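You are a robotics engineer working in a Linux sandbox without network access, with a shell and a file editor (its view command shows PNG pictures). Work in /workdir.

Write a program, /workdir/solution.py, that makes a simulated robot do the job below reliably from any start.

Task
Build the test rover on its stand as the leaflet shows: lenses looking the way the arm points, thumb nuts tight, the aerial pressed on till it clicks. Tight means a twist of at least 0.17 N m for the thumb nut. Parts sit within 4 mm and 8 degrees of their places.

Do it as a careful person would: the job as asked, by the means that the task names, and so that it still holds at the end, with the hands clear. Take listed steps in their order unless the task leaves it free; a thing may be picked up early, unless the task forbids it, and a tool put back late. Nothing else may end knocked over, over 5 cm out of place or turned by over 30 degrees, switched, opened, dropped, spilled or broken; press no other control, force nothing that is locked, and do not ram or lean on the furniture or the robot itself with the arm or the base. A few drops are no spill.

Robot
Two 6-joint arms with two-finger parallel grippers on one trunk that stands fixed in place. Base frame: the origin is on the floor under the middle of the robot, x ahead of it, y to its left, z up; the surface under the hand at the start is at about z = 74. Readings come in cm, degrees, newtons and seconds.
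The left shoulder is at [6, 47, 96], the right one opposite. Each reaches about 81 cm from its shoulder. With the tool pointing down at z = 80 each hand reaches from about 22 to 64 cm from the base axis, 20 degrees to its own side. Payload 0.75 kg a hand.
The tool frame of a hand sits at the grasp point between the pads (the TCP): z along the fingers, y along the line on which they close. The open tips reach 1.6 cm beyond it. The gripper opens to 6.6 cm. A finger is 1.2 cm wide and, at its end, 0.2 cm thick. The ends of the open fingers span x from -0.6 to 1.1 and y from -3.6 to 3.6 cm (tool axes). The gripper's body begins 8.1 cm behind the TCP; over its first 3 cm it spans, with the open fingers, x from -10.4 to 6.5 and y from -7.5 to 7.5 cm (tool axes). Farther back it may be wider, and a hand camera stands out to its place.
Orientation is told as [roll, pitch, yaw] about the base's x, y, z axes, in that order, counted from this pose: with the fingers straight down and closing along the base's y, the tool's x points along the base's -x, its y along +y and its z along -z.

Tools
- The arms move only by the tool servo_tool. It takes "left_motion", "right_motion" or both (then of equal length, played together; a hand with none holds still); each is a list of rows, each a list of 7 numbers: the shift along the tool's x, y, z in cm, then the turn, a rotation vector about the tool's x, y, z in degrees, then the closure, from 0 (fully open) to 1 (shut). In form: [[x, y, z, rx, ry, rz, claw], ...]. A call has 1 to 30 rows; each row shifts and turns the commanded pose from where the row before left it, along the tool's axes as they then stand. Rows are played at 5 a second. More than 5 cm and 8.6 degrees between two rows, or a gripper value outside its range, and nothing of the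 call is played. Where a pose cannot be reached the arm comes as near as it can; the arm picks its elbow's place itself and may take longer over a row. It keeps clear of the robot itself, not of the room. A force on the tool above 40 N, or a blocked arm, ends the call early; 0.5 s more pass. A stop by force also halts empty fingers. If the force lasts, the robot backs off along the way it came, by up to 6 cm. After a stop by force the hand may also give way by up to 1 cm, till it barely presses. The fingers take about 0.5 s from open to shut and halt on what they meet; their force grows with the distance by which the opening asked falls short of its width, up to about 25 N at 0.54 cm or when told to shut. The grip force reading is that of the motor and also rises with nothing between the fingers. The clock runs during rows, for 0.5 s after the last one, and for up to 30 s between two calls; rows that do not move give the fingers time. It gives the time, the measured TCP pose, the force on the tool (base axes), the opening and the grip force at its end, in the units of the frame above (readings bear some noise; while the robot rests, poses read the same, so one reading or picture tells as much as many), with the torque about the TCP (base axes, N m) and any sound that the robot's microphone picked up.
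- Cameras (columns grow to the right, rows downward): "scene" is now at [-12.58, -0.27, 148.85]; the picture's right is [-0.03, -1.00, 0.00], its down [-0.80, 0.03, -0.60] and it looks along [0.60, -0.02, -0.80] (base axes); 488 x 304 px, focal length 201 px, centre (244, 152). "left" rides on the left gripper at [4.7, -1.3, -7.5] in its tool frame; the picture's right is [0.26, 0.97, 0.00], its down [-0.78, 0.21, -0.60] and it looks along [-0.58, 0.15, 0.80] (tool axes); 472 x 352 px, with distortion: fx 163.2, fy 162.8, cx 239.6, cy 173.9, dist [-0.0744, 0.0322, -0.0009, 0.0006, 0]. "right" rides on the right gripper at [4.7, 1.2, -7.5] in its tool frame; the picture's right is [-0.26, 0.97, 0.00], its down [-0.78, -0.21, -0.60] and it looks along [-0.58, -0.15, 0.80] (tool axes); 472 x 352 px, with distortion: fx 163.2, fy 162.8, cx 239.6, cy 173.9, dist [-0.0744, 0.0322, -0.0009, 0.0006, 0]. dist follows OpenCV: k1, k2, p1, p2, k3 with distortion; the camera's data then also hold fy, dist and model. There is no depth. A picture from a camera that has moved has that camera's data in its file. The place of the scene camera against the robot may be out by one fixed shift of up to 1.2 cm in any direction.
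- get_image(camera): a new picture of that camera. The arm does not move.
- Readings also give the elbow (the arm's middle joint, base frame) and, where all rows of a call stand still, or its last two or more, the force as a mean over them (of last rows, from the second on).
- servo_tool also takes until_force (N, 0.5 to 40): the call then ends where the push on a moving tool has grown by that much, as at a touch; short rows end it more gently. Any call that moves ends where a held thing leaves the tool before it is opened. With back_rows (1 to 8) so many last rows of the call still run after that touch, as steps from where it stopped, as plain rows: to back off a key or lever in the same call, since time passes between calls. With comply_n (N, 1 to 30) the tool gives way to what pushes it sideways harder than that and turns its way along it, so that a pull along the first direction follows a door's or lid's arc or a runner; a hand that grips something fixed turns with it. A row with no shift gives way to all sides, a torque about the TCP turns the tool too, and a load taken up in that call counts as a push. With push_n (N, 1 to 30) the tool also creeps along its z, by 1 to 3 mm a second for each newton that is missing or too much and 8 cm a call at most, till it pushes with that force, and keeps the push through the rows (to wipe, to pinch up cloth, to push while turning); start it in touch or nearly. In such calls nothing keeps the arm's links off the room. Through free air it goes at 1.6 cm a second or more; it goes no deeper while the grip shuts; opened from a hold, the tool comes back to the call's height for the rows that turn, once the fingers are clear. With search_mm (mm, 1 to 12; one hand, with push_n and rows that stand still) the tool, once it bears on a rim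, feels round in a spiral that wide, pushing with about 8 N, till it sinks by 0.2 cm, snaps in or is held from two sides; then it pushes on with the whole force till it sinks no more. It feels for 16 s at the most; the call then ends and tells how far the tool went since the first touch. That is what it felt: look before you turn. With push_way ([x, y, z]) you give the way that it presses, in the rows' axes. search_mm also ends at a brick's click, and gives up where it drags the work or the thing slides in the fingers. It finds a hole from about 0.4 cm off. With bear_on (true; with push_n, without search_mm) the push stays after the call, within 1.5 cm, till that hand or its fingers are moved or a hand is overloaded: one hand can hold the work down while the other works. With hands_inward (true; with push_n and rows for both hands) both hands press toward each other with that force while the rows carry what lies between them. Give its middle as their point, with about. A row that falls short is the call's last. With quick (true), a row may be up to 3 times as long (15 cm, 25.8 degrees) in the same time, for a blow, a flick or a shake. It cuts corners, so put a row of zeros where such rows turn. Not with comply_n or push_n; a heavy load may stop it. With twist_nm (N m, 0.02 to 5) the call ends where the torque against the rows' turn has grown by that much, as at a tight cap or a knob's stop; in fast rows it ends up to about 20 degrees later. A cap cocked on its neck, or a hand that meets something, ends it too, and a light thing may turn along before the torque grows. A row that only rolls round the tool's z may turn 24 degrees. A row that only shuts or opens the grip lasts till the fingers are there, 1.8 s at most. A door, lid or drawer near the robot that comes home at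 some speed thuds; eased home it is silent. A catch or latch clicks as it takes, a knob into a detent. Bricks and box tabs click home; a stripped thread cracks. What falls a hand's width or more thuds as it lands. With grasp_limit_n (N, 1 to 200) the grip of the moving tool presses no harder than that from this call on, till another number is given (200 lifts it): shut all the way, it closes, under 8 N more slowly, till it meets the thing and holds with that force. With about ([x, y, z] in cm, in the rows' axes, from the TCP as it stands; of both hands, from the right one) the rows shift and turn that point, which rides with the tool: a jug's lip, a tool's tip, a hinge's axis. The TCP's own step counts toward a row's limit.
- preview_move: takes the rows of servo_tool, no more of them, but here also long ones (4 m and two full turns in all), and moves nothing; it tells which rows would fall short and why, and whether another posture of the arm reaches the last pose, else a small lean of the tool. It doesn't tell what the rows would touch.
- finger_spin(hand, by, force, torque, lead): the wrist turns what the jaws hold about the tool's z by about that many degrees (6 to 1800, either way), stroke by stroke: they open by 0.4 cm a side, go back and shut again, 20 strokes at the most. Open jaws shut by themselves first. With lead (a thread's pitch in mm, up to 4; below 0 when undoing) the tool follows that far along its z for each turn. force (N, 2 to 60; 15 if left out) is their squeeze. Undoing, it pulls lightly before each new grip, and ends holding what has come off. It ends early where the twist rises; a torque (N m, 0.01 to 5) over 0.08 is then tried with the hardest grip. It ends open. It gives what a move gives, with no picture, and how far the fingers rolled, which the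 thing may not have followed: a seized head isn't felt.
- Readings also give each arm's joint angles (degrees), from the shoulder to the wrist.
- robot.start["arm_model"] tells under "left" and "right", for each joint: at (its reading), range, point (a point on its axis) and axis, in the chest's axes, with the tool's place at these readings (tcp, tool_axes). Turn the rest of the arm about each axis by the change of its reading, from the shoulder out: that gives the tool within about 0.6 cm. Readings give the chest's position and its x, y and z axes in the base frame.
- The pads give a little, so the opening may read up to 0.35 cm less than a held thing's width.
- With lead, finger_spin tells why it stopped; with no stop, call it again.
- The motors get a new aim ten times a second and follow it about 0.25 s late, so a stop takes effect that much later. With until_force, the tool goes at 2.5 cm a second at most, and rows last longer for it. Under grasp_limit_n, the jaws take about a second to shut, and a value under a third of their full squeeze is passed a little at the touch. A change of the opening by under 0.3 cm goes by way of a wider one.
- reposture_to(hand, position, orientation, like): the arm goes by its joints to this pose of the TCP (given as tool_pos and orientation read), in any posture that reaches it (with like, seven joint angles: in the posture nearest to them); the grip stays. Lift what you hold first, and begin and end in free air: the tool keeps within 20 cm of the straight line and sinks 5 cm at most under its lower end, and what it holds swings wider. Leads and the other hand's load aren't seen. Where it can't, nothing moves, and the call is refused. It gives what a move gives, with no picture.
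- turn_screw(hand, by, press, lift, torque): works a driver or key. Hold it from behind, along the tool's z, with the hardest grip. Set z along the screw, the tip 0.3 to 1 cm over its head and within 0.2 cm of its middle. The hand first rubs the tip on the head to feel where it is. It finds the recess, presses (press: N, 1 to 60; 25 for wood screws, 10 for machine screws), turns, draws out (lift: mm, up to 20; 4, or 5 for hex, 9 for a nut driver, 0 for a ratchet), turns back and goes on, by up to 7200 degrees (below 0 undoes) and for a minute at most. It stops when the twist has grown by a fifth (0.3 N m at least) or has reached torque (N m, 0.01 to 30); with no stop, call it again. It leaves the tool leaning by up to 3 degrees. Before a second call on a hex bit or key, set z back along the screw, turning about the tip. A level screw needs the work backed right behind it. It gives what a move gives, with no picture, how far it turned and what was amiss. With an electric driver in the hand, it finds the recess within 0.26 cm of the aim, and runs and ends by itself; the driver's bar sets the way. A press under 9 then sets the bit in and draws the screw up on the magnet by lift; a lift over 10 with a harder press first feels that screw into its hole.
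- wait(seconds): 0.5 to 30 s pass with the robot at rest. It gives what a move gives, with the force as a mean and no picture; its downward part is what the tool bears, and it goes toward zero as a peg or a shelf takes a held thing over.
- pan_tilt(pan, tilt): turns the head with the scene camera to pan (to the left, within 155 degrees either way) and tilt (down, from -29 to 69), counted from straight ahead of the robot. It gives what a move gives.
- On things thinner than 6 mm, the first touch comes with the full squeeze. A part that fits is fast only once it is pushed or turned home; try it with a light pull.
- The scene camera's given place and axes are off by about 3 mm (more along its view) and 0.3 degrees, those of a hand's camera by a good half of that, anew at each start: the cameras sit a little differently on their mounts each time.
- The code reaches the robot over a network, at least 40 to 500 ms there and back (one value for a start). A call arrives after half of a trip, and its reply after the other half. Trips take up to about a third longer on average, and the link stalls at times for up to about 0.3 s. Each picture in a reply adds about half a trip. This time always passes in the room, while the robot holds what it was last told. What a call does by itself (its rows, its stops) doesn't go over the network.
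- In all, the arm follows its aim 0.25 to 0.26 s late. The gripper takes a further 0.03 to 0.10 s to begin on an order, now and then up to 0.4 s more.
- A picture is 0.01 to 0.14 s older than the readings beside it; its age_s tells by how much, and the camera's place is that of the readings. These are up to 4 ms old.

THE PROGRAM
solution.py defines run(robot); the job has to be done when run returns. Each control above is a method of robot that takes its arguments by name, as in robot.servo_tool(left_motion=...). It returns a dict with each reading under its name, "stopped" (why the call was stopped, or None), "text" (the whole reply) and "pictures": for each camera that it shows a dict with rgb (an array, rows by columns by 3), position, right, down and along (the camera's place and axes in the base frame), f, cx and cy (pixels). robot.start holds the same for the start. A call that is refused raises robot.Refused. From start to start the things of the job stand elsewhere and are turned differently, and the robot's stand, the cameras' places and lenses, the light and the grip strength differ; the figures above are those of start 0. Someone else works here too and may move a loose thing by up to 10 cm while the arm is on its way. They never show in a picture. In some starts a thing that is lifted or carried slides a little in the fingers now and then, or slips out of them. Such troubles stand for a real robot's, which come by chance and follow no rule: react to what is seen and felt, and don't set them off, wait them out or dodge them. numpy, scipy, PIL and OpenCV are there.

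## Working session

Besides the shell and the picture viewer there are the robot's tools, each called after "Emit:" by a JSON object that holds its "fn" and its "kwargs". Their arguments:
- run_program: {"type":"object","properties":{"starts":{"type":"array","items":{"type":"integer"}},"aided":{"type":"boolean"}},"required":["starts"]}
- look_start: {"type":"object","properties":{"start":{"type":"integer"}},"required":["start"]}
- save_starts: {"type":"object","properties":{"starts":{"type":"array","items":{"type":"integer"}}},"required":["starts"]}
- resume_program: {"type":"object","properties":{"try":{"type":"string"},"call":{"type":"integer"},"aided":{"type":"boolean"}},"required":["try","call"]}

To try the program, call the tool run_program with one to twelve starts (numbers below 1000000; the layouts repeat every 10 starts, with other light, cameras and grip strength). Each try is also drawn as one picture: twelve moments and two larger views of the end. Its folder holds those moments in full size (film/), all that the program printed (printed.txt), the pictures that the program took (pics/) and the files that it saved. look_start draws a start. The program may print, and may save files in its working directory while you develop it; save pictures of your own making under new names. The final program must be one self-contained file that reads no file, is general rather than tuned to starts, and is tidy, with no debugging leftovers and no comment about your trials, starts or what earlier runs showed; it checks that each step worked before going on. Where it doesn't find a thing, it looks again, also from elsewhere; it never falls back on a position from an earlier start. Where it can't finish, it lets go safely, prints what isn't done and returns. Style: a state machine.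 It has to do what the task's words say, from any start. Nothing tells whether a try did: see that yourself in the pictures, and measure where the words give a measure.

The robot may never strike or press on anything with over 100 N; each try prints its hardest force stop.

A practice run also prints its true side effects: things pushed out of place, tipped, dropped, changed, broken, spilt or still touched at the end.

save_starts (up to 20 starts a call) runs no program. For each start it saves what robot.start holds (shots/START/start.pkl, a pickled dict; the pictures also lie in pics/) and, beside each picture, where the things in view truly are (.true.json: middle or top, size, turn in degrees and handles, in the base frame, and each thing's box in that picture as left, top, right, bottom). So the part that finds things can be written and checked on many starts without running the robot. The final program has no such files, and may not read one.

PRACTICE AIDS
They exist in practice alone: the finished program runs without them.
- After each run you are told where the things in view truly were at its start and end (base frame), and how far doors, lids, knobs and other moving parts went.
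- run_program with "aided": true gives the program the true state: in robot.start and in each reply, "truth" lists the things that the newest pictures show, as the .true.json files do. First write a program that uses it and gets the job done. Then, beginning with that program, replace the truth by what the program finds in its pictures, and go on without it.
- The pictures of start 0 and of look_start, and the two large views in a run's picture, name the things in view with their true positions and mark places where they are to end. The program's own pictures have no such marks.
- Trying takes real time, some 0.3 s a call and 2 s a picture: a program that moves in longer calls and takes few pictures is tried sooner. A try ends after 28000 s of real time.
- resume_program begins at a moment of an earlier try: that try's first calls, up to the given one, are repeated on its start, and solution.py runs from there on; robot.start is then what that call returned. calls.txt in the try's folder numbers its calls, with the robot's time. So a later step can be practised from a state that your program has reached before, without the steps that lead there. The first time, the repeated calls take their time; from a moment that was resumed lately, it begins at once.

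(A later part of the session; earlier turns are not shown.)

```bash
cd /workdir; cat src/80_build.py
```

```text
# ---------------------------------------------------------------- the state machine

TIGHT, LONGEST_THREAD = 0.17, 3100
NUT_OPENING, RAKE_STROKE = 4.2, 7
MOST_TROUBLES = 10
# What a part is taken for.
FIT, ASIDE, RAKE = range(3)


class Builder:
    """Each state is a method that does one step and gives the next state."""

    def __init__(self, robot):
        self.robot = robot
        self.world = World([Arm(side, robot.start) for side in ("left", "right")], shift(-55, 0, -MAT_HEIGHT))
        self.mover = Mover(robot, self.world)
        self.scout = Scout(self.mover)
        self.job = self.part = self.route = self.stranded = None
        self.purpose, self.troubles, self.toppling, self.unfound, self.located = FIT, Counter(), [], 0, False

    def run(self, state):
        while state:
            try:
                state = state()
            except (Trouble, ValueError, self.robot.Refused) as trouble:
                DEV_TROUBLE(trouble)  # DEV
                self.tell(f"{state.__name__} failed, {trouble}")
                self.troubles[self.task] += 1
                excess = self.troubles[self.task] - MOST_TROUBLES
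                state = self.recover if excess < 5 else self.let_go if excess < 8 else self.report

    # ---- bookkeeping

    @property
    def task(self):
        """What a trouble counts against."""
        return self.part if self.part and self.purpose != FIT else self.job

    def tell(self, news):
        now = (self.mover.reply or self.robot.start)["time"]
        print(f"{now:.0f} s, {self.part.name if self.part else 'rover'}: {news}")

    def route_to_seat(self, part, job, regrips=3):
        return Planner(self.world, part, shift(z=job.kind.proud) @ self.world.seat(job) @ job.kind.twins).route(regrips)

    def route_aside(self, part):
        """The way to a free holder or, failing that, to a place on the mat where it can be taken again."""
        ghosts = [self.world.ghost(job) for job in self.world.open_jobs()]
        found = [Planner(self.world, part, vacant(self.world, part, part.kind.homes), ghosts).route(0)]
        for room, regrips in ((3.5, 0), (2, 0), (1, 0), (1.5, 3)):
            if found[-1][0] > 20:
                rests = resting_poses(self.world, part, room, ghosts)
                found.append(Planner(self.world, part, rests, ghosts).route(regrips))
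        return min(found, key=lambda way: way[0])

    def route_to_rake(self):
        starts = rake_line(self.world, self.stranded)
        planner = Planner(self.world, self.part, starts @ MAST.twins)
        planner.costs[1:] += Planner(self.world, self.part, starts @ shift(RAKE_STROKE) @ MAST.twins).costs[1:] / 2
        return planner.route()

    def first_of(self, parts, jobs):
        """Shares out parts among jobs. The hardest goes first, while the easy seats can still serve as holders."""
        costs = np.array([[min(self.route_to_seat(part, job, 0)[0], 20) if part.kind is job.kind else 999
                           for job in jobs] for part in parts])
        blocks = np.array([[clearance([self.world.ghost(job)], carry(part.pose, part.shape.edges), 0, 2) < 1.5
                            for job in jobs] for part in parts])
        hindered = blocks.sum(0) > blocks

        def urgency(pair):
            part, job = parts[pair[0]], jobs[pair[1]]
            far = norm(self.world.seat(job)[:3, 3] - part.centre) / 10 + self.world.seat(job)[0, 3] / 5
            balancing = part.kind is LEG and part.pose[2, 2] > 0.98 and part.pose[2, 3] < 7.8
            return (costs[pair] < 999, -(part.moves // 3), not hindered[pair], blocks[pair[0]].any(), balancing,
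                    costs[pair] + far - 5 * self.troubles[job] - 8 * part.moves)

        row, column = max(zip(*linear_sum_assignment(costs + 30 * hindered * blocks.any(1)[:, None])), key=urgency)
        return parts[row], jobs[column]

    def begin(self, part, purpose):
        self.part, self.purpose = part, purpose
        part.moves += 1
        return self.plan if part.kind.at_home(part.pose) and part.moves == 1 else self.inspect

    # ---- states

    def locate(self):
        """Finds the bench with the scene camera, once the arms are out of its sight."""
        for arm in self.world.arms:
            self.mover.park(arm)
        for pan, tilt in ((0, 53), (-15, 48), (15, 48), (0, 60), (0, 40)):
            self.robot.pan_tilt(pan=pan, tilt=tilt)
            base = find_bench(self.robot.get_image(camera="scene")["pictures"]["scene"], self.world.fixed)
            if base is not None:
                self.world.place(base)
                self.located = True
                return self.survey
        print("The stand was not found.")
        return self.report

    def survey(self):
        """Learns the arms' errors from the sight of the stand, and finds the parts."""
        for arm in self.world.arms:
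            if self.scout.face(np.array([-6, 0, 2]), 34, (), [arm]):
                self.mover.look(arm)
        for _ in range(2):
            self.scout.search()
        self.toppling = unsteady(self.world)
        return self.begin(self.toppling.pop(0), ASIDE) if self.toppling else self.choose

    def choose(self):
        """Takes a job of the first open step, after clearing away what would hinder it."""
        self.part = None
        jobs = [job for step in self.world.open_steps()[:1] for job in step if self.troubles[job] < MOST_TROUBLES]
        if (not jobs or jobs[0].kind is DECK) and not all(part.reviewed for part in self.world.fitted):
            return self.review
        if not jobs:
            return self.finish
        for part in self.world.fitted:
            if part.job in jobs:
                self.part, self.job = part, part.job
                return self.tighten
        self.job = jobs[0]
        self.scout.follow_up()
        if self.world.missing > self.unfound:
            return self.search
        self.unfound = self.world.missing
        for part in sorted(self.world.loose, key=lambda part: part.moves):
            if part.moves < 4 and in_the_way(self.world, part):
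                return self.begin(part, ASIDE)
        parts = [part for part in self.world.loose if any(part.kind is job.kind for job in jobs)]
        if not parts:
            self.troubles[self.job] += 2
            return self.search
        part, self.job = self.first_of(parts, jobs)
        return self.begin(part, FIT)

    def search(self):
        self.scout.search()
        self.unfound = self.world.missing
        return self.choose

    def inspect(self):
        if not self.scout.inspect(self.part):
            raise Trouble("the part is not where it was")
        return self.plan

    def plan(self):
        part, held = self.part, self.world.holder(self.part)
        if self.purpose == FIT and not held and part.kind is not WHIP and self.world.sits(part, self.job):
            part.job = self.job
            return self.choose
        if self.purpose == RAKE:
            _, self.route = self.route_to_rake()
        else:
            _, self.route = self.route_to_seat(part, self.job) if self.purpose == FIT else self.route_aside(part)
        if part.kind is NUT and not held and part.centre[0] > 6 and abs(part.centre[1]) < 14 and part.pushes < 8:
            for mast in self.world.loose if part.shunned or not self.route else ():
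                if mast.kind is MAST:
                    self.stranded, part.shunned = part, []
                    return self.begin(mast, RAKE)
        if not self.route:
            part.dead_ends += 1
            if held and self.purpose == RAKE:
                self.purpose = ASIDE
            raise Trouble("no way to bring it there")
        if not held:
            return self.pick
        last = (self.fit, self.set_down, self.rake)[self.purpose]
        return {AIR: self.hand_over, REST: self.set_down, SEAT: last}[self.route[0].station.role]

    def pick(self):
        arm = self.route[0].arm
        self.mover.park(self.world.other(arm))
        self.take(self.route[0])
        depth = Descent(self.mover, arm, self.part.pose).depth
        heights = np.linspace(lift_for(self.world, self.part, self.part.pose), depth + HOVER)
        tools = frame(position=np.outer(heights, EZ)) @ arm.tool
        clear = next((tool for tool in tools if strain(arm.solve(tool)) < np.inf), tools[-1])
        if depth:
            self.mover.draw(arm, depth - 0.4)
        self.mover.slide(arm, clear)
        if depth and (clear - arm.tool)[2, 3] > 1.3:
            self.mover.draw(arm, (clear - arm.tool)[2, 3] - 0.4)
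        self.watch(arm)
        while self.toppling:
            self.scout.inspect(self.toppling.pop())
        return self.plan

    def hand_over(self):
        (giver, _, _, station), stage = self.route[:2]
        self.mover.park(stage.arm)
        self.mover.travel(giver, giver.solve(station.pose @ giver.grip))
        self.watch(giver)
        self.take(stage)
        self.mover.open(giver, giver.width + PLAY + 0.3)
        self.mover.slide(giver, giver.tool @ shift(z=-STAND_OFF))
        self.mover.park(giver)
        self.watch(stage.arm)
        return self.plan

    def set_down(self):
        arm, _, _, station = self.route[0]
        if station.role == REST:
            self.part.shunned.append(arm.grip)
            self.troubles[self.task] += 0.4
        self.lower(arm, station.pose)
        if self.release(arm) < 0.55:
            self.part.misses = 2
        return self.choose if station.role == SEAT else self.inspect if self.part.misses else self.plan

    def rake(self):
        """Pushes a nut that no hand can get at along the back of the stand, with the foot of the mast."""
        (arm, _, _, station), nut, mover = self.route[0], self.stranded, self.mover
        way = rake_line(self.world, nut)[:3, 0]
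        mover.park(self.world.other(arm))
        mover.travel(arm, arm.solve(shift(z=7) @ station.pose @ arm.grip))
        if not nut.pushes:
            self.post_lookout(arm)
        for height in (2.5, 0):
            self.watch(arm)
            mover.park(self.world.other(arm))
            mover.slide(arm, shift(z=height + 0.5) @ station.pose @ arm.grip)
        mover.approach(arm, [station.pose @ arm.grip] * 2)
        mover.slide(arm, shift(*RAKE_STROKE * way) @ station.pose @ arm.grip, 0.12)
        mover.slide(arm, shift(*8 * EZ - way) @ arm.tool)
        nut.pose, nut.pushes = shift(*(RAKE_STROKE - 1) * way) @ nut.pose, nut.pushes + 1
        if (not self.scout.inspect(nut) or nut.pushes >= 8
                or pick_cost(self.world, nut, nut.pose) < 8 + 1.5 * nut.pushes):
            self.purpose = ASIDE
        return self.plan

    def fit(self):
        self.lower(self.route[0].arm, self.route[0].station.pose)
        return self.click if self.part.kind is WHIP else self.check

    def click(self):
        """Presses the aerial on, harder and harder, till it clicks."""
        for _ in range(7):
            self.mover.press(self.world.holder(self.part), self.part.centre, 3)
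            if self.mover.clicked:
                self.part.fast = True
                return self.check
        raise Trouble("it does not click")

    def check(self):
        self.part.job, self.part.reviewed = self.job, self.part.kind in (DECK, NUT)
        if self.release(self.world.holder(self.part)) < 0.55 or not self.world.sits(self.part, self.job):
            self.verify(self.part)
        self.tell("fitted")
        return self.choose

    def review(self):
        """Looks over what is fitted, before the deck covers it and at the end."""
        parts, views = [part for part in self.world.fitted if not part.reviewed], []
        for part in parts:
            self.world.loosen([part], spread(1, 0.08))
        for y in (7, -7):
            views += self.scout.view(np.array([0, y, 9]), 24, views)
        for part in parts:
            self.job, part.reviewed = part.job, True
            if part.kind is WHIP and not self.mover.clicked:
                part.job, part.fast = None, False
            elif part.misses or not self.world.sits(part, part.job):
                self.verify(part)
        return self.choose

    def tighten(self):
        """Screws the nut down, stroke by stroke, till it holds against the twist that counts as tight."""
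        nut, mover = self.part, self.mover
        arm, grips = widest_swing(self.world, nut, NUT_OPENING)
        for verified in (False, True):
            mover.park(self.world.other(arm))
            mover.open(arm, NUT_OPENING)
            mover.travel(arm, arm.solve(shift(*self.world.seat(self.job)[:3, 3] + 2 * EZ) @ grips[0]))
            if self.look(arm) > 0.5 or verified:
                break
            self.verify(nut)
        twist = self.run_down(arm, grips)
        nut.stalls += twist > 0
        for _ in range(5 if twist < 1.1 * TIGHT else 0):
            twist = max(twist, self.stroke(arm, grips, len(grips) // 3, 10, brisk=True)[1])
        mover.slide(arm, shift(z=2) @ arm.tool @ shift(z=-3))
        self.world.loosen([nut], spread(0, (0, 0, 0.4)))
        self.world.nudge()
        mover.look(arm)
        nut.fast = (twist >= TIGHT or nut.stalls > 2) and (nut.pose - self.world.seat(self.job))[2, 3] < 0.3
        DEV_SAY("  NUT at", (nut.pose - self.world.seat(self.job))[:3, 3], twist, nut.fast)  # DEV
        if not nut.fast:
            raise Trouble("the nut does not get tight")
        self.tell(f"holds {twist:.2f} N m" + ("" if twist >= TIGHT else ", then the fingers slip: it may not be tight"))
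        return self.choose

    def recover(self):
        """Gets the hands clear, and goes on with what they still hold."""
        holder = self.world.holder(self.part)
        if holder and holder.width < max(self.part.kind.thinnest - 0.35, 0.03):
            holder.part, holder, self.part.misses = None, None, 2
        for arm in sorted(self.world.arms, key=lambda arm: arm is holder):
            self.mover.withdraw(arm)
        self.world.nudge()
        self.world.loosen([self.world.stand] + self.world.fitted, SHOVED / 10)
        if not holder:
            return self.choose if self.located else self.locate
        if self.troubles[self.task] >= MOST_TROUBLES:
            self.purpose = ASIDE
        self.watch(holder)
        return self.plan

    def let_go(self):
        """Lets a part that can be brought nowhere down till it rests."""
        arm = self.world.holder(self.part)
        if arm:
            Descent(self.mover, arm, shift(z=-30) @ self.part.pose).sink(0, 0.3)
            self.release(arm)
        return self.finish

    def finish(self):
        for arm in self.world.arms:
            self.mover.park(arm)
        return self.report

    def report(self):
        for name, count in Counter(job.kind.name for step in self.world.open_steps() for job in step).items():
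            print(f"Not done: {count} x {name}")

    # ---- handling

    def opening(self, tool, width):
        """The widest opening for which there is room on the way to a grip."""
        widths = np.minimum(width + np.array([PLAY, 1.7, 2.4, 3.4]), WIDE_OPEN)
        tools = tool @ frame(position=np.outer((0, -1.5, -3, -STAND_OFF), EZ))
        gaps = hand_gaps(self.world.obstacles(), tools[:, None], widths, 0.8).min(0)
        return widths[gaps > gaps.max() - 0.05][-1]

    def backing(self, *contours):
        """How well pictures bear out the part's pose."""
        backings, counts = zip((0.6, 8), *(contour.backing(self.part) if contour else (0, 99) for contour in contours))
        return np.average(backings, weights=np.minimum(counts, 80))

    def look(self, arm):
        return self.backing(self.mover.look(arm))

    def post_lookout(self, arm):
        """Brings the other hand to where its camera sees the held part from a new side."""
        before = [eye.frames(eye.joints)[2][:3, 3] for eye in self.world.arms]
        for distance in (16, 19, 23, 28):
            if self.scout.face(self.part.pose[:3, 3], distance, before, [self.world.other(arm)]):
                break

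    def watch(self, arm, pushed=False):
        """Looks at what the hand holds, which may have slid or swung in the fingers. A lookout looks too."""
        before, eyes = arm.grip, [eye for eye in (arm, self.world.other(arm)) if eye is arm or not eye.parked]
        self.world.loosen([self.part], arm.slack(4 if pushed else 1.5, 0.25))
        seen = [contour for contour in map(self.mover.look, eyes) if contour and contour.backing(self.part)[1] > 10]
        if seen and self.backing(*seen) < 0.68 and self.scout.find_in_hand(arm, seen):
            self.world.restart(self.part, arm.slack())
            seen = list(map(self.mover.look, eyes))
        self.part.proven |= self.backing(*seen) > 0.75
        if angle_between(before, arm.grip) > 12:
            raise Trouble("it has turned in the fingers")

    def take(self, stage):
        arm, part, mover = stage.arm, self.part, self.mover
        giver = self.world.holder(part)
        mover.open(arm, stage.width + 1.5 if giver else self.opening(part.pose @ stage.grip, stage.width))
        mover.travel(arm, arm.solve(part.pose @ stage.grip @ shift(z=-STAND_OFF)))
        part.shunned.append(stage.grip)
        for backs in ((4.2, 2.8), (1.7, 0.7, 0)):
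            self.world.loosen([part], NUDGED)
            if self.look(arm) < 0.5:
                raise Trouble("the part is not where it was")
            mover.approach(arm, [part.pose @ stage.grip @ shift(z=-back) for back in backs])
        mover.send(arm, [arm.aim] * 5, np.r_[np.linspace(arm.claw, claw_for(stage.width - 0.4), 4)[1:], 1, 1])
        if not max(stage.width - 0.6, 0.03) < arm.width < stage.width + 0.3:
            raise Trouble("the grip missed")
        part.shunned.pop()
        if giver:
            giver.part = None
        off = twist_between(np.eye(4), inverse(part.pose @ stage.grip) @ arm.tool, np.zeros(3))
        arm.part, arm.grip = part, stage.grip @ screw(off * (0, 1, 0, 1, 0, 1))
        self.world.restart(part, arm.slack())

    def lower(self, arm, pose):
        """Brings the held part over a place and down into it, feeling for the hole where it meets the rim."""
        mover, way = self.mover, Descent(self.mover, arm, pose)
        mover.park(self.world.other(arm))
        lift = lift_for(self.world, self.part, way.target)
        hovers = arm.solve(np.array([way.tool_at(height) for height in (max(lift, way.depth + 3), lift)]))
        mover.travel(arm, hovers[int(np.isinf(strain(hovers[0])))])
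        self.watch(arm)
        if way.height > way.depth + 3.5:
            mover.slide(arm, way.tool_at(way.depth + 2.8))
        mover.approach(arm, [way.tool_at(way.depth + height) for height in (HOVER, 1.6)])
        if way.depth:
            self.post_lookout(arm)
        self.watch(arm)
        for attempt in range(12):
            way.sink(way.depth - 0.6, way.give if way.depth else 0.3)
            if not way.depth and way.height < 0.4 + 0.4 * attempt:
                return
            self.world.nudge(0.25)
            self.watch(arm, way.lag > 0.15)
            if way.height < way.depth - 0.35 and self.push_home(way):
                return
            way.missed()
            if attempt % 3 == 1 and way.depth:
                self.post_lookout(arm)
            if attempt % 3 == 1 or self.part.kind is HEAD:
                self.world.nudge(0.25)
                self.watch(arm)
        self.part.shunned.append(arm.grip)
        raise Trouble("it does not go in")

    def push_home(self, way):
        """Takes a part on down its hole, shaking it where it binds. Tells whether it has reached the bottom."""
        for _ in range(3):
            way.sink(-0.3, way.give + 0.15)
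            if way.height > 0.15:
                self.mover.wiggle(way.arm)
            self.world.nudge()
            self.watch(way.arm, True)
            if not 0.22 < way.height < way.depth - 0.3:
                break
            way.ease(shift(z=way.height) @ way.target @ way.arm.grip)
        return way.height < min(way.depth - 0.3, 0.4)

    def release(self, arm):
        """Lets go and draws back. Gives how well a picture bears out that the part has stayed."""
        part, mover = self.part, self.mover
        arm.part = None
        self.world.restart(part, spread(2, 0.15))
        self.world.nudge()
        mover.relax(arm)
        mover.park(self.world.other(arm))
        mover.open(arm, self.opening(arm.tool, arm.width + 0.2))
        back = straight(arm, arm.tool, arm.tool @ shift(z=-STAND_OFF))
        if self.world.room(arm, back[2:], 1).min() > -0.05:
            mover.trace(arm, [back], 0.3)
        else:
            mover.withdraw(arm)
        return self.look(arm)

    def verify(self, part):
        """Looks at a fitted part from two sides, and then afresh, before it counts as loose again."""
        self.world.loosen([part], spread(2, 0.15))
        views, part.misses = [], 1
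        for distance in (21, 23):
            views += self.scout.view(part.centre, distance, views)
        if not part.misses and self.world.sits(part, part.job):
            return
        if not (self.scout.inspect(part) and self.world.sits(part, part.job)):
            part.job, part.fast = None, not part.kind.proud
            raise Trouble("it does not sit")

    def run_down(self, arm, grips):
        """Turns the nut till it stalls in each third of the swing. Gives the twist that it has borne, or 0."""
        turned, borne = 0, []
        while len(borne) < 3:
            if turned > LONGEST_THREAD:
                return 0
            angle, twist = self.stroke(arm, grips, len(borne) * len(grips) // 3, 10 if borne else len(grips))
            turned, borne = turned + angle, borne + [twist] if twist else []
        return min(borne)

    def stroke(self, arm, grips, first, count, brisk=False):
        """Turns the nut through a part of the swing. Gives the angle, and the twist that the nut bore, if it stalled.

        A plain stroke tries the twist that the fingers can bring at their squeeze, a brisk one what counts as tight.
        """
        mover, tools = self.mover, shift(*self.world.seat(self.job)[:3, 3]) @ grips
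        back = np.linspace(angle_between(grips, arm.tool).argmin(), first, 12).round().astype(int)
        over = arm.solve(shift(z=1.8) @ tools[back])
        mover.trace(arm, [np.array([arm.joints, over[0]]), over], (0.5, 2.5), quick=True)
        mover.approach(arm, [shift(z=height) @ tools[first] for height in (0.8, 0)])
        mover.send(arm, [arm.aim], 1)
        if abs(arm.width - NUT.holds[0].width) > 0.5:
            raise Trouble("the grip missed")
        twist = TIGHT if brisk else min(0.21, 0.0062 * mover.reply[arm.side + "_grasp_force"])
        try:
            mover.trace(arm, [arm.solve(tools[first:][:count])], 2.4 if brisk else 1, twist_nm=twist, quick=brisk)
            twist = 0
        except Stopped as stop:
            if not re.search("torque grew|left the tool", str(stop)):
                raise
        angle = 6 * (angle_between(grips, arm.tool).argmin() - first)
        DEV_SAY("  stroke", first, angle, len(grips), twist, (arm.tool - tools[first + angle // 6])[:3, 3], arm.width, mover.reply[arm.side + "_moment"], (mover.reply["stopped"] or "")[10:90])  # DEV
        mover.open(arm, NUT_OPENING)
        return angle, twist


def run(robot):
    builder = Builder(robot)
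    builder.run(builder.locate)
DEV_TROUBLE = DEV_SAY = print  # DEV
```

```bash
cd /workdir; cat src/70_plan.py; cat src/55_parts.py
```

```text
# ---------------------------------------------------------------- planning

STAND_OFF, HOVER = 6, 2.2
HERE, SEAT, REST, AIR = range(4)
Station = namedtuple("Station", "role pose cost")
# One hand takes the part with this grip and opening, and brings it to the station.
Stage = namedtuple("Stage", "arm grip width station")


class Trouble(Exception):
    """A step did not work."""


def lift_for(world, part, pose):
    """How far a part has to go up from a pose till it is clear of all else."""
    heights = np.arange(max(part.kind.depth + HOVER, 3), 9)
    points = carry(frame(position=np.outer(heights, EZ)) @ pose, part.shape.hull)
    return heights[(clearance(world.obstacles(part), points, 0, 1.5) - 0.1 * heights).argmax()]


def hand_gaps(bodies, tools, widths, enough=1):
    centres = hand_balls(0)[:, :3] + np.multiply.outer(widths, (hand_balls(1) - hand_balls(0))[:, :3])
    return clearance(bodies, carry(tools, centres), hand_balls(0)[:, 3], enough)


def crowding(gaps, least=0.05):
    return np.where(gaps > least, 4 * np.clip(1 - gaps, 0, 1) ** 3 + 100 * np.maximum(-gaps, 0), np.inf)


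def resting_poses(world, part, least, ghosts=(), lying=False):
    """Poses in which a part can be left on the mat with at least this much room round it."""
    shape, poses, (beds, chances) = part.shape, [], part.shape.beds
    holder = world.holder(part)
    up = -holder.grip[:3, 2] if holder else part.pose[2, :3]
    bed = np.eye(4) if part.kind.stands and not lying else beds[(beds[:, 2, :3] @ up + 2 * chances).argmax()]
    yaws = np.arange(0, 360 / len(part.kind.twins) if bed[2, 2] == 1 else 360, 45)
    beds = turn(EZ, yaws) @ shift(*-carry(bed, shape.middle)[:2]) @ bed
    bodies = world.obstacles(part)[1:] + list(ghosts)
    for y, bed in itertools.product(range(-42, 43, 6), beds):
        places = [(x, y + d, 0) for x in range(-20, 10 if abs(y) > 26 else 3, 2) for d in (-2, 0, 2)]
        spots = frame(position=places) @ bed
        points = carry(spots, shape.hull)
        room = clearance(bodies, np.concatenate([points, points + 3 * EZ], 1), 0, 5)
        margins = np.minimum(points[..., :2] - MAT_SPAN[0], MAT_SPAN[1] - points[..., :2]).min((1, 2))
        room = np.minimum(room, 3 * margins)
        if room.max() > least:
            poses.append(spots[room.argmax()])
    return poses


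def vacant(world, part, poses):
    """Those of the poses that no other loose part is near."""
    others = [other for other in world.loose if other is not part]
    return [twin for pose in poses if clearance(others, carry(pose, part.shape.edges), 0, 1) > 0.5
            for twin in pose @ part.kind.twins]


class Planner:
    """Finds the cheapest way for a part to one of its seats, by way of other grips where need be.

    Between two grips the part stands on the mat or goes from hand to hand. Costs are first
    guessed from reach alone; those along the best way are then worked out, till it stays the best.
    """

    def __init__(self, world, part, seats=(), ghosts=()):
        self.world, self.part, self.holder = world, part, world.holder(part)
        self.bodies, self.ghosts, self.seats = world.obstacles(part), list(ghosts), len(seats)
        self.grips, self.widths, self.grip_costs = part.kind.grips
        for grip in part.shunned:
            unlike = angle_between(self.grips, grip) / 30 + norm(self.grips[:, :3, 3] - grip[:3, 3], axis=1) / 3
            self.grip_costs = self.grip_costs + 4 * np.exp(-unlike ** 2)
        if self.holder:
            self.grips = np.concatenate([self.grips, [self.holder.grip]])
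            self.widths, self.grip_costs = np.r_[self.widths, self.holder.width], np.r_[self.grip_costs, np.inf]
        self.stations, self.costs = [], np.zeros((0, 2, len(self.grips)), np.float32)
        self.checked, self.paired = set(), set()
        self.add([Station(HERE, part.pose, 0)] + [Station(SEAT, seat, 0) for seat in seats])

    def add(self, stations):
        self.stations += stations
        guesses = [[self.guess(arm, station) for arm in self.world.arms] for station in stations]
        self.costs = np.concatenate([self.costs, np.float32(guesses)])

    def guess(self, arm, station):
        tools, costs = station.pose @ self.grips, np.full(len(self.grips), np.inf)
        if station.role == AIR:
            fitting = tools[:, :3, 2] @ unit((self.world.other(arm).root - arm.root)[:3, 3]) > 0.45
            costs[fitting] = 0
        else:
            sight = unit(tools[:, :3, :3] @ arm.mount[:3, 3])[:, 2]
            fitting = (tools[:, 2, 2] < 0.1) & (sight > 0)
            costs[fitting] = (2 * (1 - sight ** 2) + 2 * (1 + tools[:, 2, 2]) + abs(tools[:, 2, 1]))[fitting]
        costs[fitting] += strain(arm.solve(tools[fitting]))
        return costs

    def check(self, index):
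        """Works out the costs at a station, with the ways in and out and what stands round it."""
        station = self.stations[index]
        bodies = self.bodies + (self.ghosts if station.role == SEAT or not self.seats else [])
        lift = 0 if station.role == AIR else lift_for(self.world, self.part, station.pose)
        for arm, costs in zip(self.world.arms, self.costs[index]):
            live = np.flatnonzero(np.isfinite(costs))
            tools, gaps = station.pose @ self.grips[live], np.ones(len(live))
            held = np.isinf(self.grip_costs[live])
            least, joints = np.where(held, -0.3, max(0.05 - 0.15 * self.part.dead_ends, -0.4)), arm.solve(tools)
            for back, up, play in ((0, 0, 0), (0, 0, 1), (STAND_OFF, 0, 1), (0, 1, 0),
                                   (2, 0, 1), (4, 0, 1), (0, 0.5, 0)):
                now = np.flatnonzero((gaps > least) & np.isfinite(costs[live]))
                moved = shift(z=up * lift) @ tools[now] @ shift(z=-back)
                openings = np.minimum(self.widths[live[now]] + play * PLAY, WIDE_OPEN)
                gaps[now] = np.minimum(gaps[now], hand_gaps(bodies, moved, openings))
                there = arm.solve(moved)
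                swing = abs(there - joints[now]).max(1)
                costs[live[now]] += 0.26 * strain(there) + np.where(swing < 50, 0, np.inf)
            costs[live] += crowding(gaps, least)
        self.checked.add(index)

    @cached_property
    def pairs(self):
        """The costs of two grips at once."""
        points, ways = np.float32(self.grips[:, :3, 3]), np.float32(self.grips[:, :3, 2])
        facing = ways @ ways.T
        return np.where((cdist(points, points) > 2.5) & (facing < 0.3), 1 + facing, np.float32(np.inf))

    def pair(self, giver):
        own = hand_balls(self.widths[giver] + PLAY)
        for taker in np.flatnonzero(np.isfinite(self.pairs[giver])):
            other = hand_balls(self.widths[taker] + PLAY)
            gaps = cdist(carry(self.grips[giver], own[:, :3]), carry(self.grips[taker], other[:, :3]))
            self.pairs[giver, taker] += crowding((gaps - own[:, 3:] - other[:, 3]).min() / 2.5, 0.3)
        self.paired.add(giver)

    def stopovers(self):
        shape, kind, bodies = self.part.shape, self.part.kind, self.bodies
        seats = [self.world.seat(job) for job in self.world.open_steps()[0] if job.kind is kind]
        rests = (resting_poses(self.world, self.part, 1.5) if kind.stands
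                 else vacant(self.world, self.part, kind.homes + (seats if len(seats) > 1 else [])))
        stations = [Station(REST, pose, 5) for pose in rests]
        if self.part.pose[2, 2] < 0.7 or self.holder and self.holder.grip[2, 2] > -0.5:
            stations += [Station(REST, pose, 7) for pose in resting_poses(self.world, self.part, 2.5, lying=True)]
        if kind is NUT:
            return stations
        middle = (self.world.arms[0].root + self.world.arms[1].root)[:3, 3] / 2
        for ahead, height, yaw in ((30, 15, 0), (34, 16, 45), (38, 20, 22), (32, 23, 67)):
            for rotation in Rotation.create_group("O").as_matrix():
                pose = (shift(middle[0] + ahead, middle[1], height) @ turn(EZ, yaw) @ turn(EY, yaw / 2)
                        @ frame(rotation) @ shift(*-shape.middle))
                if clearance(bodies, carry(pose, shape.hull), 0, 3) > 2.5:
                    stations.append(Station(AIR, pose, 8 + height / 10))
        return stations

    def regrip(self, held):
        """From the costs of holding the part, those after a regrip, and where each comes from."""
        arrive, found = self.costs + held, []
        spots = np.unique(np.round(carry(self.grips, 0.7 * EZ) / 3), axis=0, return_inverse=True)[1]
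        for index, station in enumerate(self.stations):
            if station.role == REST:
                found.append((index, *np.unravel_index(arrive[index].argmin(), held.shape)))
            for side in (0, 1) if station.role == AIR else ():
                live = np.flatnonzero(np.isfinite(arrive[index, side]))
                live = live[np.argsort(arrive[index, side, live])]
                firsts = np.sort(np.unique(spots[live], return_index=True)[1])
                found += [(index, side, grip) for grip in live[firsts[:4]]]
        after, origins = np.full_like(held, np.inf), np.zeros(held.shape + (3,), int)
        for index, side, grip in found:
            costs = self.costs[index] + (arrive[index, side, grip] + self.stations[index].cost)
            if self.stations[index].role == AIR:
                costs[side], costs[1 - side] = np.inf, costs[1 - side] + self.pairs[grip]
            better = costs < after
            after[better], origins[better] = costs[better], (index, side, grip)
        return after + np.float32(self.grip_costs), origins

    def cheapest(self, regrips):
        """The cost of the best way with so many regrips, and its stations, arms and grips."""
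        while True:
            held, trail = self.costs[0] + np.float32(self.grip_costs), []
            if self.holder:
                held[:], held[self.world.arms.index(self.holder), -1] = np.inf, 0
            for _ in range(regrips):
                held, origins = self.regrip(held)
                trail.append(origins)
            totals = self.costs[1:1 + self.seats] + held
            if np.isinf(totals).all():
                return np.inf, []
            way = [np.add(np.unravel_index(totals.argmin(), totals.shape), (1, 0, 0))]
            for origins in reversed(trail):
                way.insert(0, origins[tuple(way[0][1:])])
            stations = {index for index, _, _ in way} - self.checked
            givers = {grip for index, _, grip in way if self.stations[index].role == AIR} - self.paired
            if not stations and not givers:
                return totals.min(), way
            for index in stations:
                self.check(index)
            for giver in givers:
                self.pair(giver)

    def route(self, most=3):
        """The cost and the stages of the best way."""
        best = np.inf, []
        if not self.holder:
            self.check(0)
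        for regrips in range(most + 1):
            if regrips == 1:
                self.add(self.stopovers())
            best = min(best, self.cheapest(regrips), key=lambda found: found[0])
            if best[0] < 15 * (regrips + 1):
                break
        return best[0], [Stage(self.world.arms[side], self.grips[grip], self.widths[grip], self.stations[index])
                         for index, side, grip in best[1]]


def pick_cost(world, part, pose):
    """The cost of taking a part from a pose when its turn has come."""
    ghosts, planner = world.ghosts_before(part.kind), Planner(world, Part(part.kind, pose))
    gone = [other for other in world.loose if world.holder(other) or any(other.kind is ghost.kind for ghost in ghosts)]
    planner.bodies = world.obstacles(part, *gone) + ghosts
    planner.check(0)
    return (planner.costs[0] + planner.grip_costs).min()


def in_the_way(world, part):
    """Whether a loose part would hinder the steps before its own, or be shut in by them."""
    gap = clearance(world.ghosts_before(part.kind), carry(part.pose, part.shape.edges), 0, 6)
    return gap < 0.6 or gap < 6 and pick_cost(world, part, part.pose) > 11


def unsteady(world):
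    """The legs that balance on the mat. A touch on it topples them; the one nearest its edge comes first."""
    legs = [part for part in world.loose if part.kind is LEG and part.pose[2, 2] > 0.98 and part.pose[2, 3] > 7
            and not LEG.at_home(part.pose)]
    return sorted(legs, key=lambda leg: min(MAT_SPAN[1] - (leg.centre[0], abs(leg.centre[1]))))


def rake_line(world, nut):
    """A frame just behind a nut at the back of the stand. Its x leads to the nearest place that a hand gets at."""
    x, y, z = nut.centre
    places = [(np.clip(x, 9.5, 10) if z > 0.5 else x, y + side * far) for far in range(4, 32, 3) for side in SIDES]
    to_x, to_y = next((place for place in places if abs(place[1]) < 24
                       and pick_cost(world, nut, shift(place[0] - x, place[1] - y) @ nut.pose) < 8), (10, -22))
    return shift(x, y, max(z - 0.3, 0.3)) @ turn(EZ, np.degrees(np.arctan2(to_y - y, to_x - x))) @ shift(-2.8)


def free_path(world, arm, goal):
    """Joint angles by way of which an arm gets to the goal without touching anything."""
    def shortfall(stops):
        joints = np.vstack([np.linspace(a, b, 3 + int((abs(b - a) / (1.5, 1.5, 2, 4, 4, 8)).sum()))
                            for a, b in zip(stops, stops[1:])])
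        gaps = world.room(arm, joints, 2.5)
        gone = np.r_[0, norm(np.diff(arm.balls(joints, True)[0], axis=0), axis=2).mean(1).cumsum()]
        return (np.minimum(np.minimum(gaps[0] + 0.2 * gone, gaps[-1] + 0.2 * (gone[-1] - gone)), 2.5) - gaps).max()

    start, up = arm.joints, np.array([0, -1, -0.3, 0, 0, 0])
    ways = [[start, goal]] + [[start, start + a * up, goal + b * up, goal] for a, b in sorted(
        itertools.product((3, 7, 12, 20), repeat=2), key=sum)]
    ways += [[start] + [np.clip(end + RANDOM.uniform(0, 15) * up + RANDOM.normal(0, (5, 4, 8, 10, 12, 10)),
                                LOWEST, HIGHEST) for end in (start, goal)] + [goal] for _ in range(60)]
    shortfalls = []
    for way in ways:
        shortfalls.append(shortfall(way))
        if shortfalls[-1] < 0.3:
            break
    if min(shortfalls) > 1.8:
        raise Trouble("no free path")
    return ways[np.argmin(shortfalls)][1:]


def vantage(world, arm, point, distance, before=()):
    """Joint angles from which the hand's camera has a clear sight of a point, away from places before.

    The other arm is taken to make room, unless it holds something, which it may lower.
    """
    directions = unit(EZ + RANDOM.normal(0, (0.4, 0.4, 0), (120, 3)) * RANDOM.choice((1, 3), (120, 1)))
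    eyes, rays = point + distance * directions, point + directions[:, None] * np.c_[3:int(distance)]
    other = world.other(arm)
    postures = [other.joints, other.solve(shift(z=-3.5) @ other.tool)] if other.part else [PARKED]
    others, sizes = other.balls(postures[0])
    hidden = ((clearance(world.obstacles(arm.part, other.part), rays, 0, 1) < 0.5)
              | [(cdist(ray, others) - sizes).min() < 1 for ray in rays])
    costs = 9 * hidden + sum(7 * np.exp(-norm(eyes - eye, axis=1) / 14) for eye in before) + 5 * (1 - directions[:, 2])
    cameras = np.array([shift(*eye) @ inverse(upright(direction)) for eye, direction in zip(eyes, directions)])
    tools = cameras[:, None] @ turn(EZ, range(0, 360, 20)) @ turn(EX, 158) @ inverse(arm.mount)
    joints = arm.solve(tools)
    usable = (tools[..., 2, 3] > min(0.55 * distance, distance - 11.5)) & (strain(joints) < 3)
    costs = (costs[:, None] + strain(joints) + abs(joints - arm.joints).max(-1) / 60 + 3 * tools[..., 0, 1] ** 2
             + np.where(usable, 0, np.inf)).ravel()
    margin = 2.5 if arm.part else 2.8 + (WIDE_OPEN - arm.width) / 2
    for goal in joints.reshape(-1, 6)[np.argsort(costs)[:np.isfinite(costs).sum()]]:
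        if all(world.room(arm, goal[None], 7, joints)[0] > margin for joints in postures):
            return goal
    return None


def widest_swing(world, nut, opening):
    """The arm, and its tool's poses about the nut's seat, for the best clockwise stroke round the nut's axis."""
    found = []
    for arm, tilt in itertools.product(world.arms, range(-60, 61, 10)):
        height = 0.3 + 0.85 * np.cos(np.radians(tilt)) + 0.7 * abs(np.sin(np.radians(tilt)))
        grips = shift(z=height) @ turn(EZ, -np.arange(0, 720, 6)) @ turn(EY, 180 + tilt) @ PAD @ shift(z=-0.8)
        tools = shift(*world.seat(nut.job)[:3, 3]) @ grips
        joints, elbows = arm.solve(tools), arm.solve(shift(z=2) @ tools)[:, 2]
        good = ((strain(joints) < 4) & (elbows > 36) & (abs(np.gradient(joints, axis=0)).max(1) < 16)
                & (hand_gaps(world.obstacles(nut), shift(z=0.35) @ tools, opening) > 0.25))
        ends = np.flatnonzero(np.diff(np.r_[0, good, 0])).reshape(-1, 2)
        found += [(min(last - first, 40) - abs(tilt) / 8, arm, grips[first:last][:46]) for first, last in ends]
    _, arm, grips = max(found, key=lambda swing: swing[0], default=(0, None, ()))
    if len(grips) < 5:
        raise Trouble("no room to turn the nut")
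    return arm, grips


# ---------------------------------------------------------------- the parts and the leaflet's steps

# A place where two fingers can hold a part: its middle, the line of closing, its width and a cost.
Hold = namedtuple("Hold", "point line width cost")
PAD = shift(-0.3, 0, 0)
PLAY = 1.1
# The cost of a hold with the very tips, for where there is no room for any other.
LAST_RESORT = 5.5


def across(line, width, points, cost=0):
    return [Hold(np.array(point, float), line, width, cost) for point in points]


def around(width, points, cost=0, step=15, slant=0):
    lines = (turn(EZ, np.arange(0, 360 if slant else 180, step)) @ turn(EY, slant))[:, :3, 0]
    return [hold for line in lines for hold in across(line, width, points, cost)]


class Kind:
    """A kind of part: how it can be held, the turn that leaves it the same, and how deep it goes in.

    It may stand safely on the mat, have holders, or stay proud of its place till it is driven home.
    """

    def __init__(self, name, solids, holds, same_after, depth, stands=False, homes=(), proud=0):
        self.name, self.shape, self.holds = name, Shape(solids), holds
        self.twins, self.round = turn(EZ, np.arange(0, 360, same_after)), same_after < 90
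        self.thinnest = min(hold.width for hold in holds)
        self.depth, self.stands, self.homes, self.proud = depth, stands, list(homes), proud

    def at_home(self, pose):
        return any(norm((home - pose)[:3, 3]) < 0.5 and pose[2, 2] > 0.99 for home in self.homes)

    @cached_property
    def grips(self):
        """Poses of the tool in the part's frame, with the widths and costs of these grips."""
        poses, widths, costs, alone = [], [], [], [Body(self.name, self.shape, np.eye(4))]

        def touches(tools, width):
            balls = hand_balls(width)
            return clearance(alone, carry(tools, balls[:, :3]), balls[:, 3] * 1.1, 0.5) < 0.05

        for hold, (depth, cost) in itertools.product(self.holds, ((0.2, 0), (0.7, 0.5), (1.2, 1.5))):
            if hold.cost == LAST_RESORT and depth < 1:
                continue
            tilts = np.arange(0, 360, 7.5 if len(self.holds) <= 12 or hold.cost in (0, LAST_RESORT) else 15)
            closing = frame(position=hold.point) @ inverse(upright(hold.line)) @ turn(EX, (90, -90))
            tools = (closing[:, None] @ turn(EY, tilts) @ PAD @ shift(z=-depth)).reshape(-1, 4, 4)
            tools = tools[~touches(tools, hold.width + 0.4)]
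            errors = frame(position=[(0.45, 0, 0.2), (-0.35, 0, 0.2)])[:, None]
            tight = touches(tools @ errors, hold.width + 0.4).any(0) | touches(tools, hold.width + PLAY + 0.4)
            poses += list(tools)
            widths += [hold.width] * len(tools)
            costs += list(hold.cost + cost + 3 * tight)
        return np.array(poses), np.array(widths), np.array(costs, float)


class Part(Body):
    def __init__(self, kind, pose):
        super().__init__(kind.name, kind.shape, pose)
        self.kind, self.job, self.fast, self.shunned = kind, None, not kind.proud, []
        self.misses = self.moves = self.pushes = self.dead_ends = self.stalls = 0
        self.proven = self.reviewed = False


CHASSIS = Kind("chassis", chassis_model(),
               across(EY, 0.3, [(x, y * 4.85, 3.3) for x in (-2.6, 2.6) for y in SIDES])
               + across(EX, 0.3, [(x * 9.85, y * 2.7, 3.3) for x in SIDES for y in SIDES], 4), 360, 1.1, True)
LEG = Kind("wheel leg", leg_model(),
           around(2.15, [(0, -3.9, 1.1)]) + across(EY, 2.15, [(0, -3.9, 1.55)], 2.5)
           + across(EZ, 2.7, [(0, -4.1, 0.5)], 2)
           + across(EY, 2.7, [(1.6 * x, -3.9, 1.6 * z - 4.8) for x, z, _ in turn(EZ, range(0, 360, 45))[:, :3, 0]], 3),
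           360, 2.0, homes=[shift(4 + 0.8 * x, y, 8.27) @ turn(EZ, 90 * x) for x in SIDES for y in (24, 32, 40)])
BATTERY = Kind("battery", battery_model(),
               across(EY, 3.6, [(0, 0, 1.9)]) + across(EY, 3.6, [(x * 1.9, 0, 2.3) for x in (-1, 0, 1)], 1.5)
               + across(EZ, 2.9, [(x * 1.9, 0, 1.43) for x in (-1, 0, 1)], 2), 180, 0.7, True)
COMPUTER = Kind("computer", computer_model(),
                across(EY, 4.2, [(0, 0, 1.5)]) + across(EX, 5.2, [(0, 0, 1.5)], 1)
                + across(EY, 4.2, [(x * 1.5, 0, 1.9) for x in (-1, 0, 1)], 1.5) + across(EX, 5.2, [(0, 0, 1.9)], 2)
                + across(EZ, 2.9, [(0, 0, 1.43)], 2), 180, 0.7, True)
CORER = Kind("coring arm", arm_model(),
             around(1.8, [(0, -2.1, 1.2)]) + around(1.8, [(0, -6, 1)], 3, 30)
             + across(EZ, 2.85, [(0, -2.1, 0.83)], 1) + across(EX, 1.3, [(0, -0.3, 0.3)], 4)
             + across(EZ, 0.93, [(0, -4.07, 1.28)], 1) + across(EY, 0.96, [(0, 0, -1.45)], 2)
             + across(EZ, 2.44, [(0, 0, -0.69)], 4) + across(EY, 5.66, [(0, -4.05, 1.5)], 3), 360, 1.9,
             homes=shift(-17, -14, 3.14) @ turn(EZ, range(0, 360, 90)))
DECK = Kind("deck", deck_model(),
            across(EX, 2.65, [(0, 0, 1.4)]) + across(EY, 2.3, [(0, 0, 1.4)])
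            + across(EZ, 0.35, [(x * 3.6, y * 5.7, 0.19) for x in SIDES for y in SIDES], 6), 360, 1.9, True)
NUT = Kind("thumb nut", nut_model(), around(2.45, [(0, 0, 1.2)]) + around(2.45, [(0, 0, 1.45)], 2)
           + around(2.5, [(0, 0, 1.45)], LAST_RESORT, slant=15) + across(EZ, 1.8, [(0, 0, 0.9)], 5),
           30, 0.95, True, proud=0.46)
WING = Kind("solar wing", wing_model(),
            across(EX, 3, [(0, 0, 0.9)]) + across(EY, 2.1, [(0, 0, 1.1)], 1)
            + across(EZ, 0.2, [(x * 5.1, y, 0.36) for x in SIDES for y in (-2.3, -4)] + [(0, -6, 0.36)], 5),
            360, 1.4,
            homes=[shift(0.38 * x - 5.3, y, 1.65) @ turn(EZ, 90 * x) for x in SIDES for y in (-24.5, -39)])
MAST = Kind("mast", mast_model(),
            around(1.4, [(0, 0, 4.6)], 0, 30) + around(1.4, [(0, 0, 8.4)], 1, 30)
            + around(1.8, [(0, 0, 10.1)], 3, 45), 90, 1.75, homes=[shift(-17, 16)])
WHIP = Kind("red aerial", whip_model(),
            around(1.55, [(0, 0, 1.1)]) + around(0.4, [(0, 0, 4.5)], 6, 30), 30, 0.65,
            homes=[shift(-17, -8)], proud=0.25)
DISH = Kind("dish", dish_model(), around(1.35, [(0, 0, 2.5)]) + around(5, [(0, 0, 4.3)], 2, 30), 30, 1.3,
            homes=[shift(-17, -1)])
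HEAD = Kind("camera head", head_model(),
            across(EX, 2.8, [(0, 0, 2.7)], 1) + across(EY, 5.4, [(0, 0, 2.3)])
            + across(EX, 3.6, [(0.4, y * 1.7, 2.3) for y in SIDES], 4.5)
            + across(EZ, 2, [(0, y * 2, 2.26) for y in SIDES], 4), 360, 1.2, True)

# A part's place: the kind of part that it goes onto (none for the stand), and its pose on that.
Job = namedtuple("Job", "kind onto x y z yaw")
LEAFLET = [
    [Job(CHASSIS, None, *STAND_AT, 4.5, -90)],
    [Job(LEG, CHASSIS, x, y * 5.53, 3.88, 90 + 90 * y) for x in (-7.8, 0, 7.8) for y in SIDES],
    [Job(BATTERY, CHASSIS, -4, 0, 0.4, 0), Job(COMPUTER, CHASSIS, 3.8, 0, 0.4, 0)],
    [Job(CORER, CHASSIS, 10.53, 0, 3.88, 90)],
    [Job(DECK, CHASSIS, 0, 0, 4.49, 0)],
    [Job(NUT, CHASSIS, x * 8.6, 0, 4.87, 0) for x in SIDES],
    [Job(WING, DECK, 0, y * 5.38, 1.78, 90 + 90 * y) for y in SIDES],
    [Job(MAST, DECK, 4.68, -3, 0.4, 0), Job(WHIP, DECK, -4.5, -3.4, 0.4, 0), Job(DISH, DECK, -4.5, 3.02, 0.4, 0)],
    [Job(HEAD, MAST, 0, 0, 10.4, 0)]]
```

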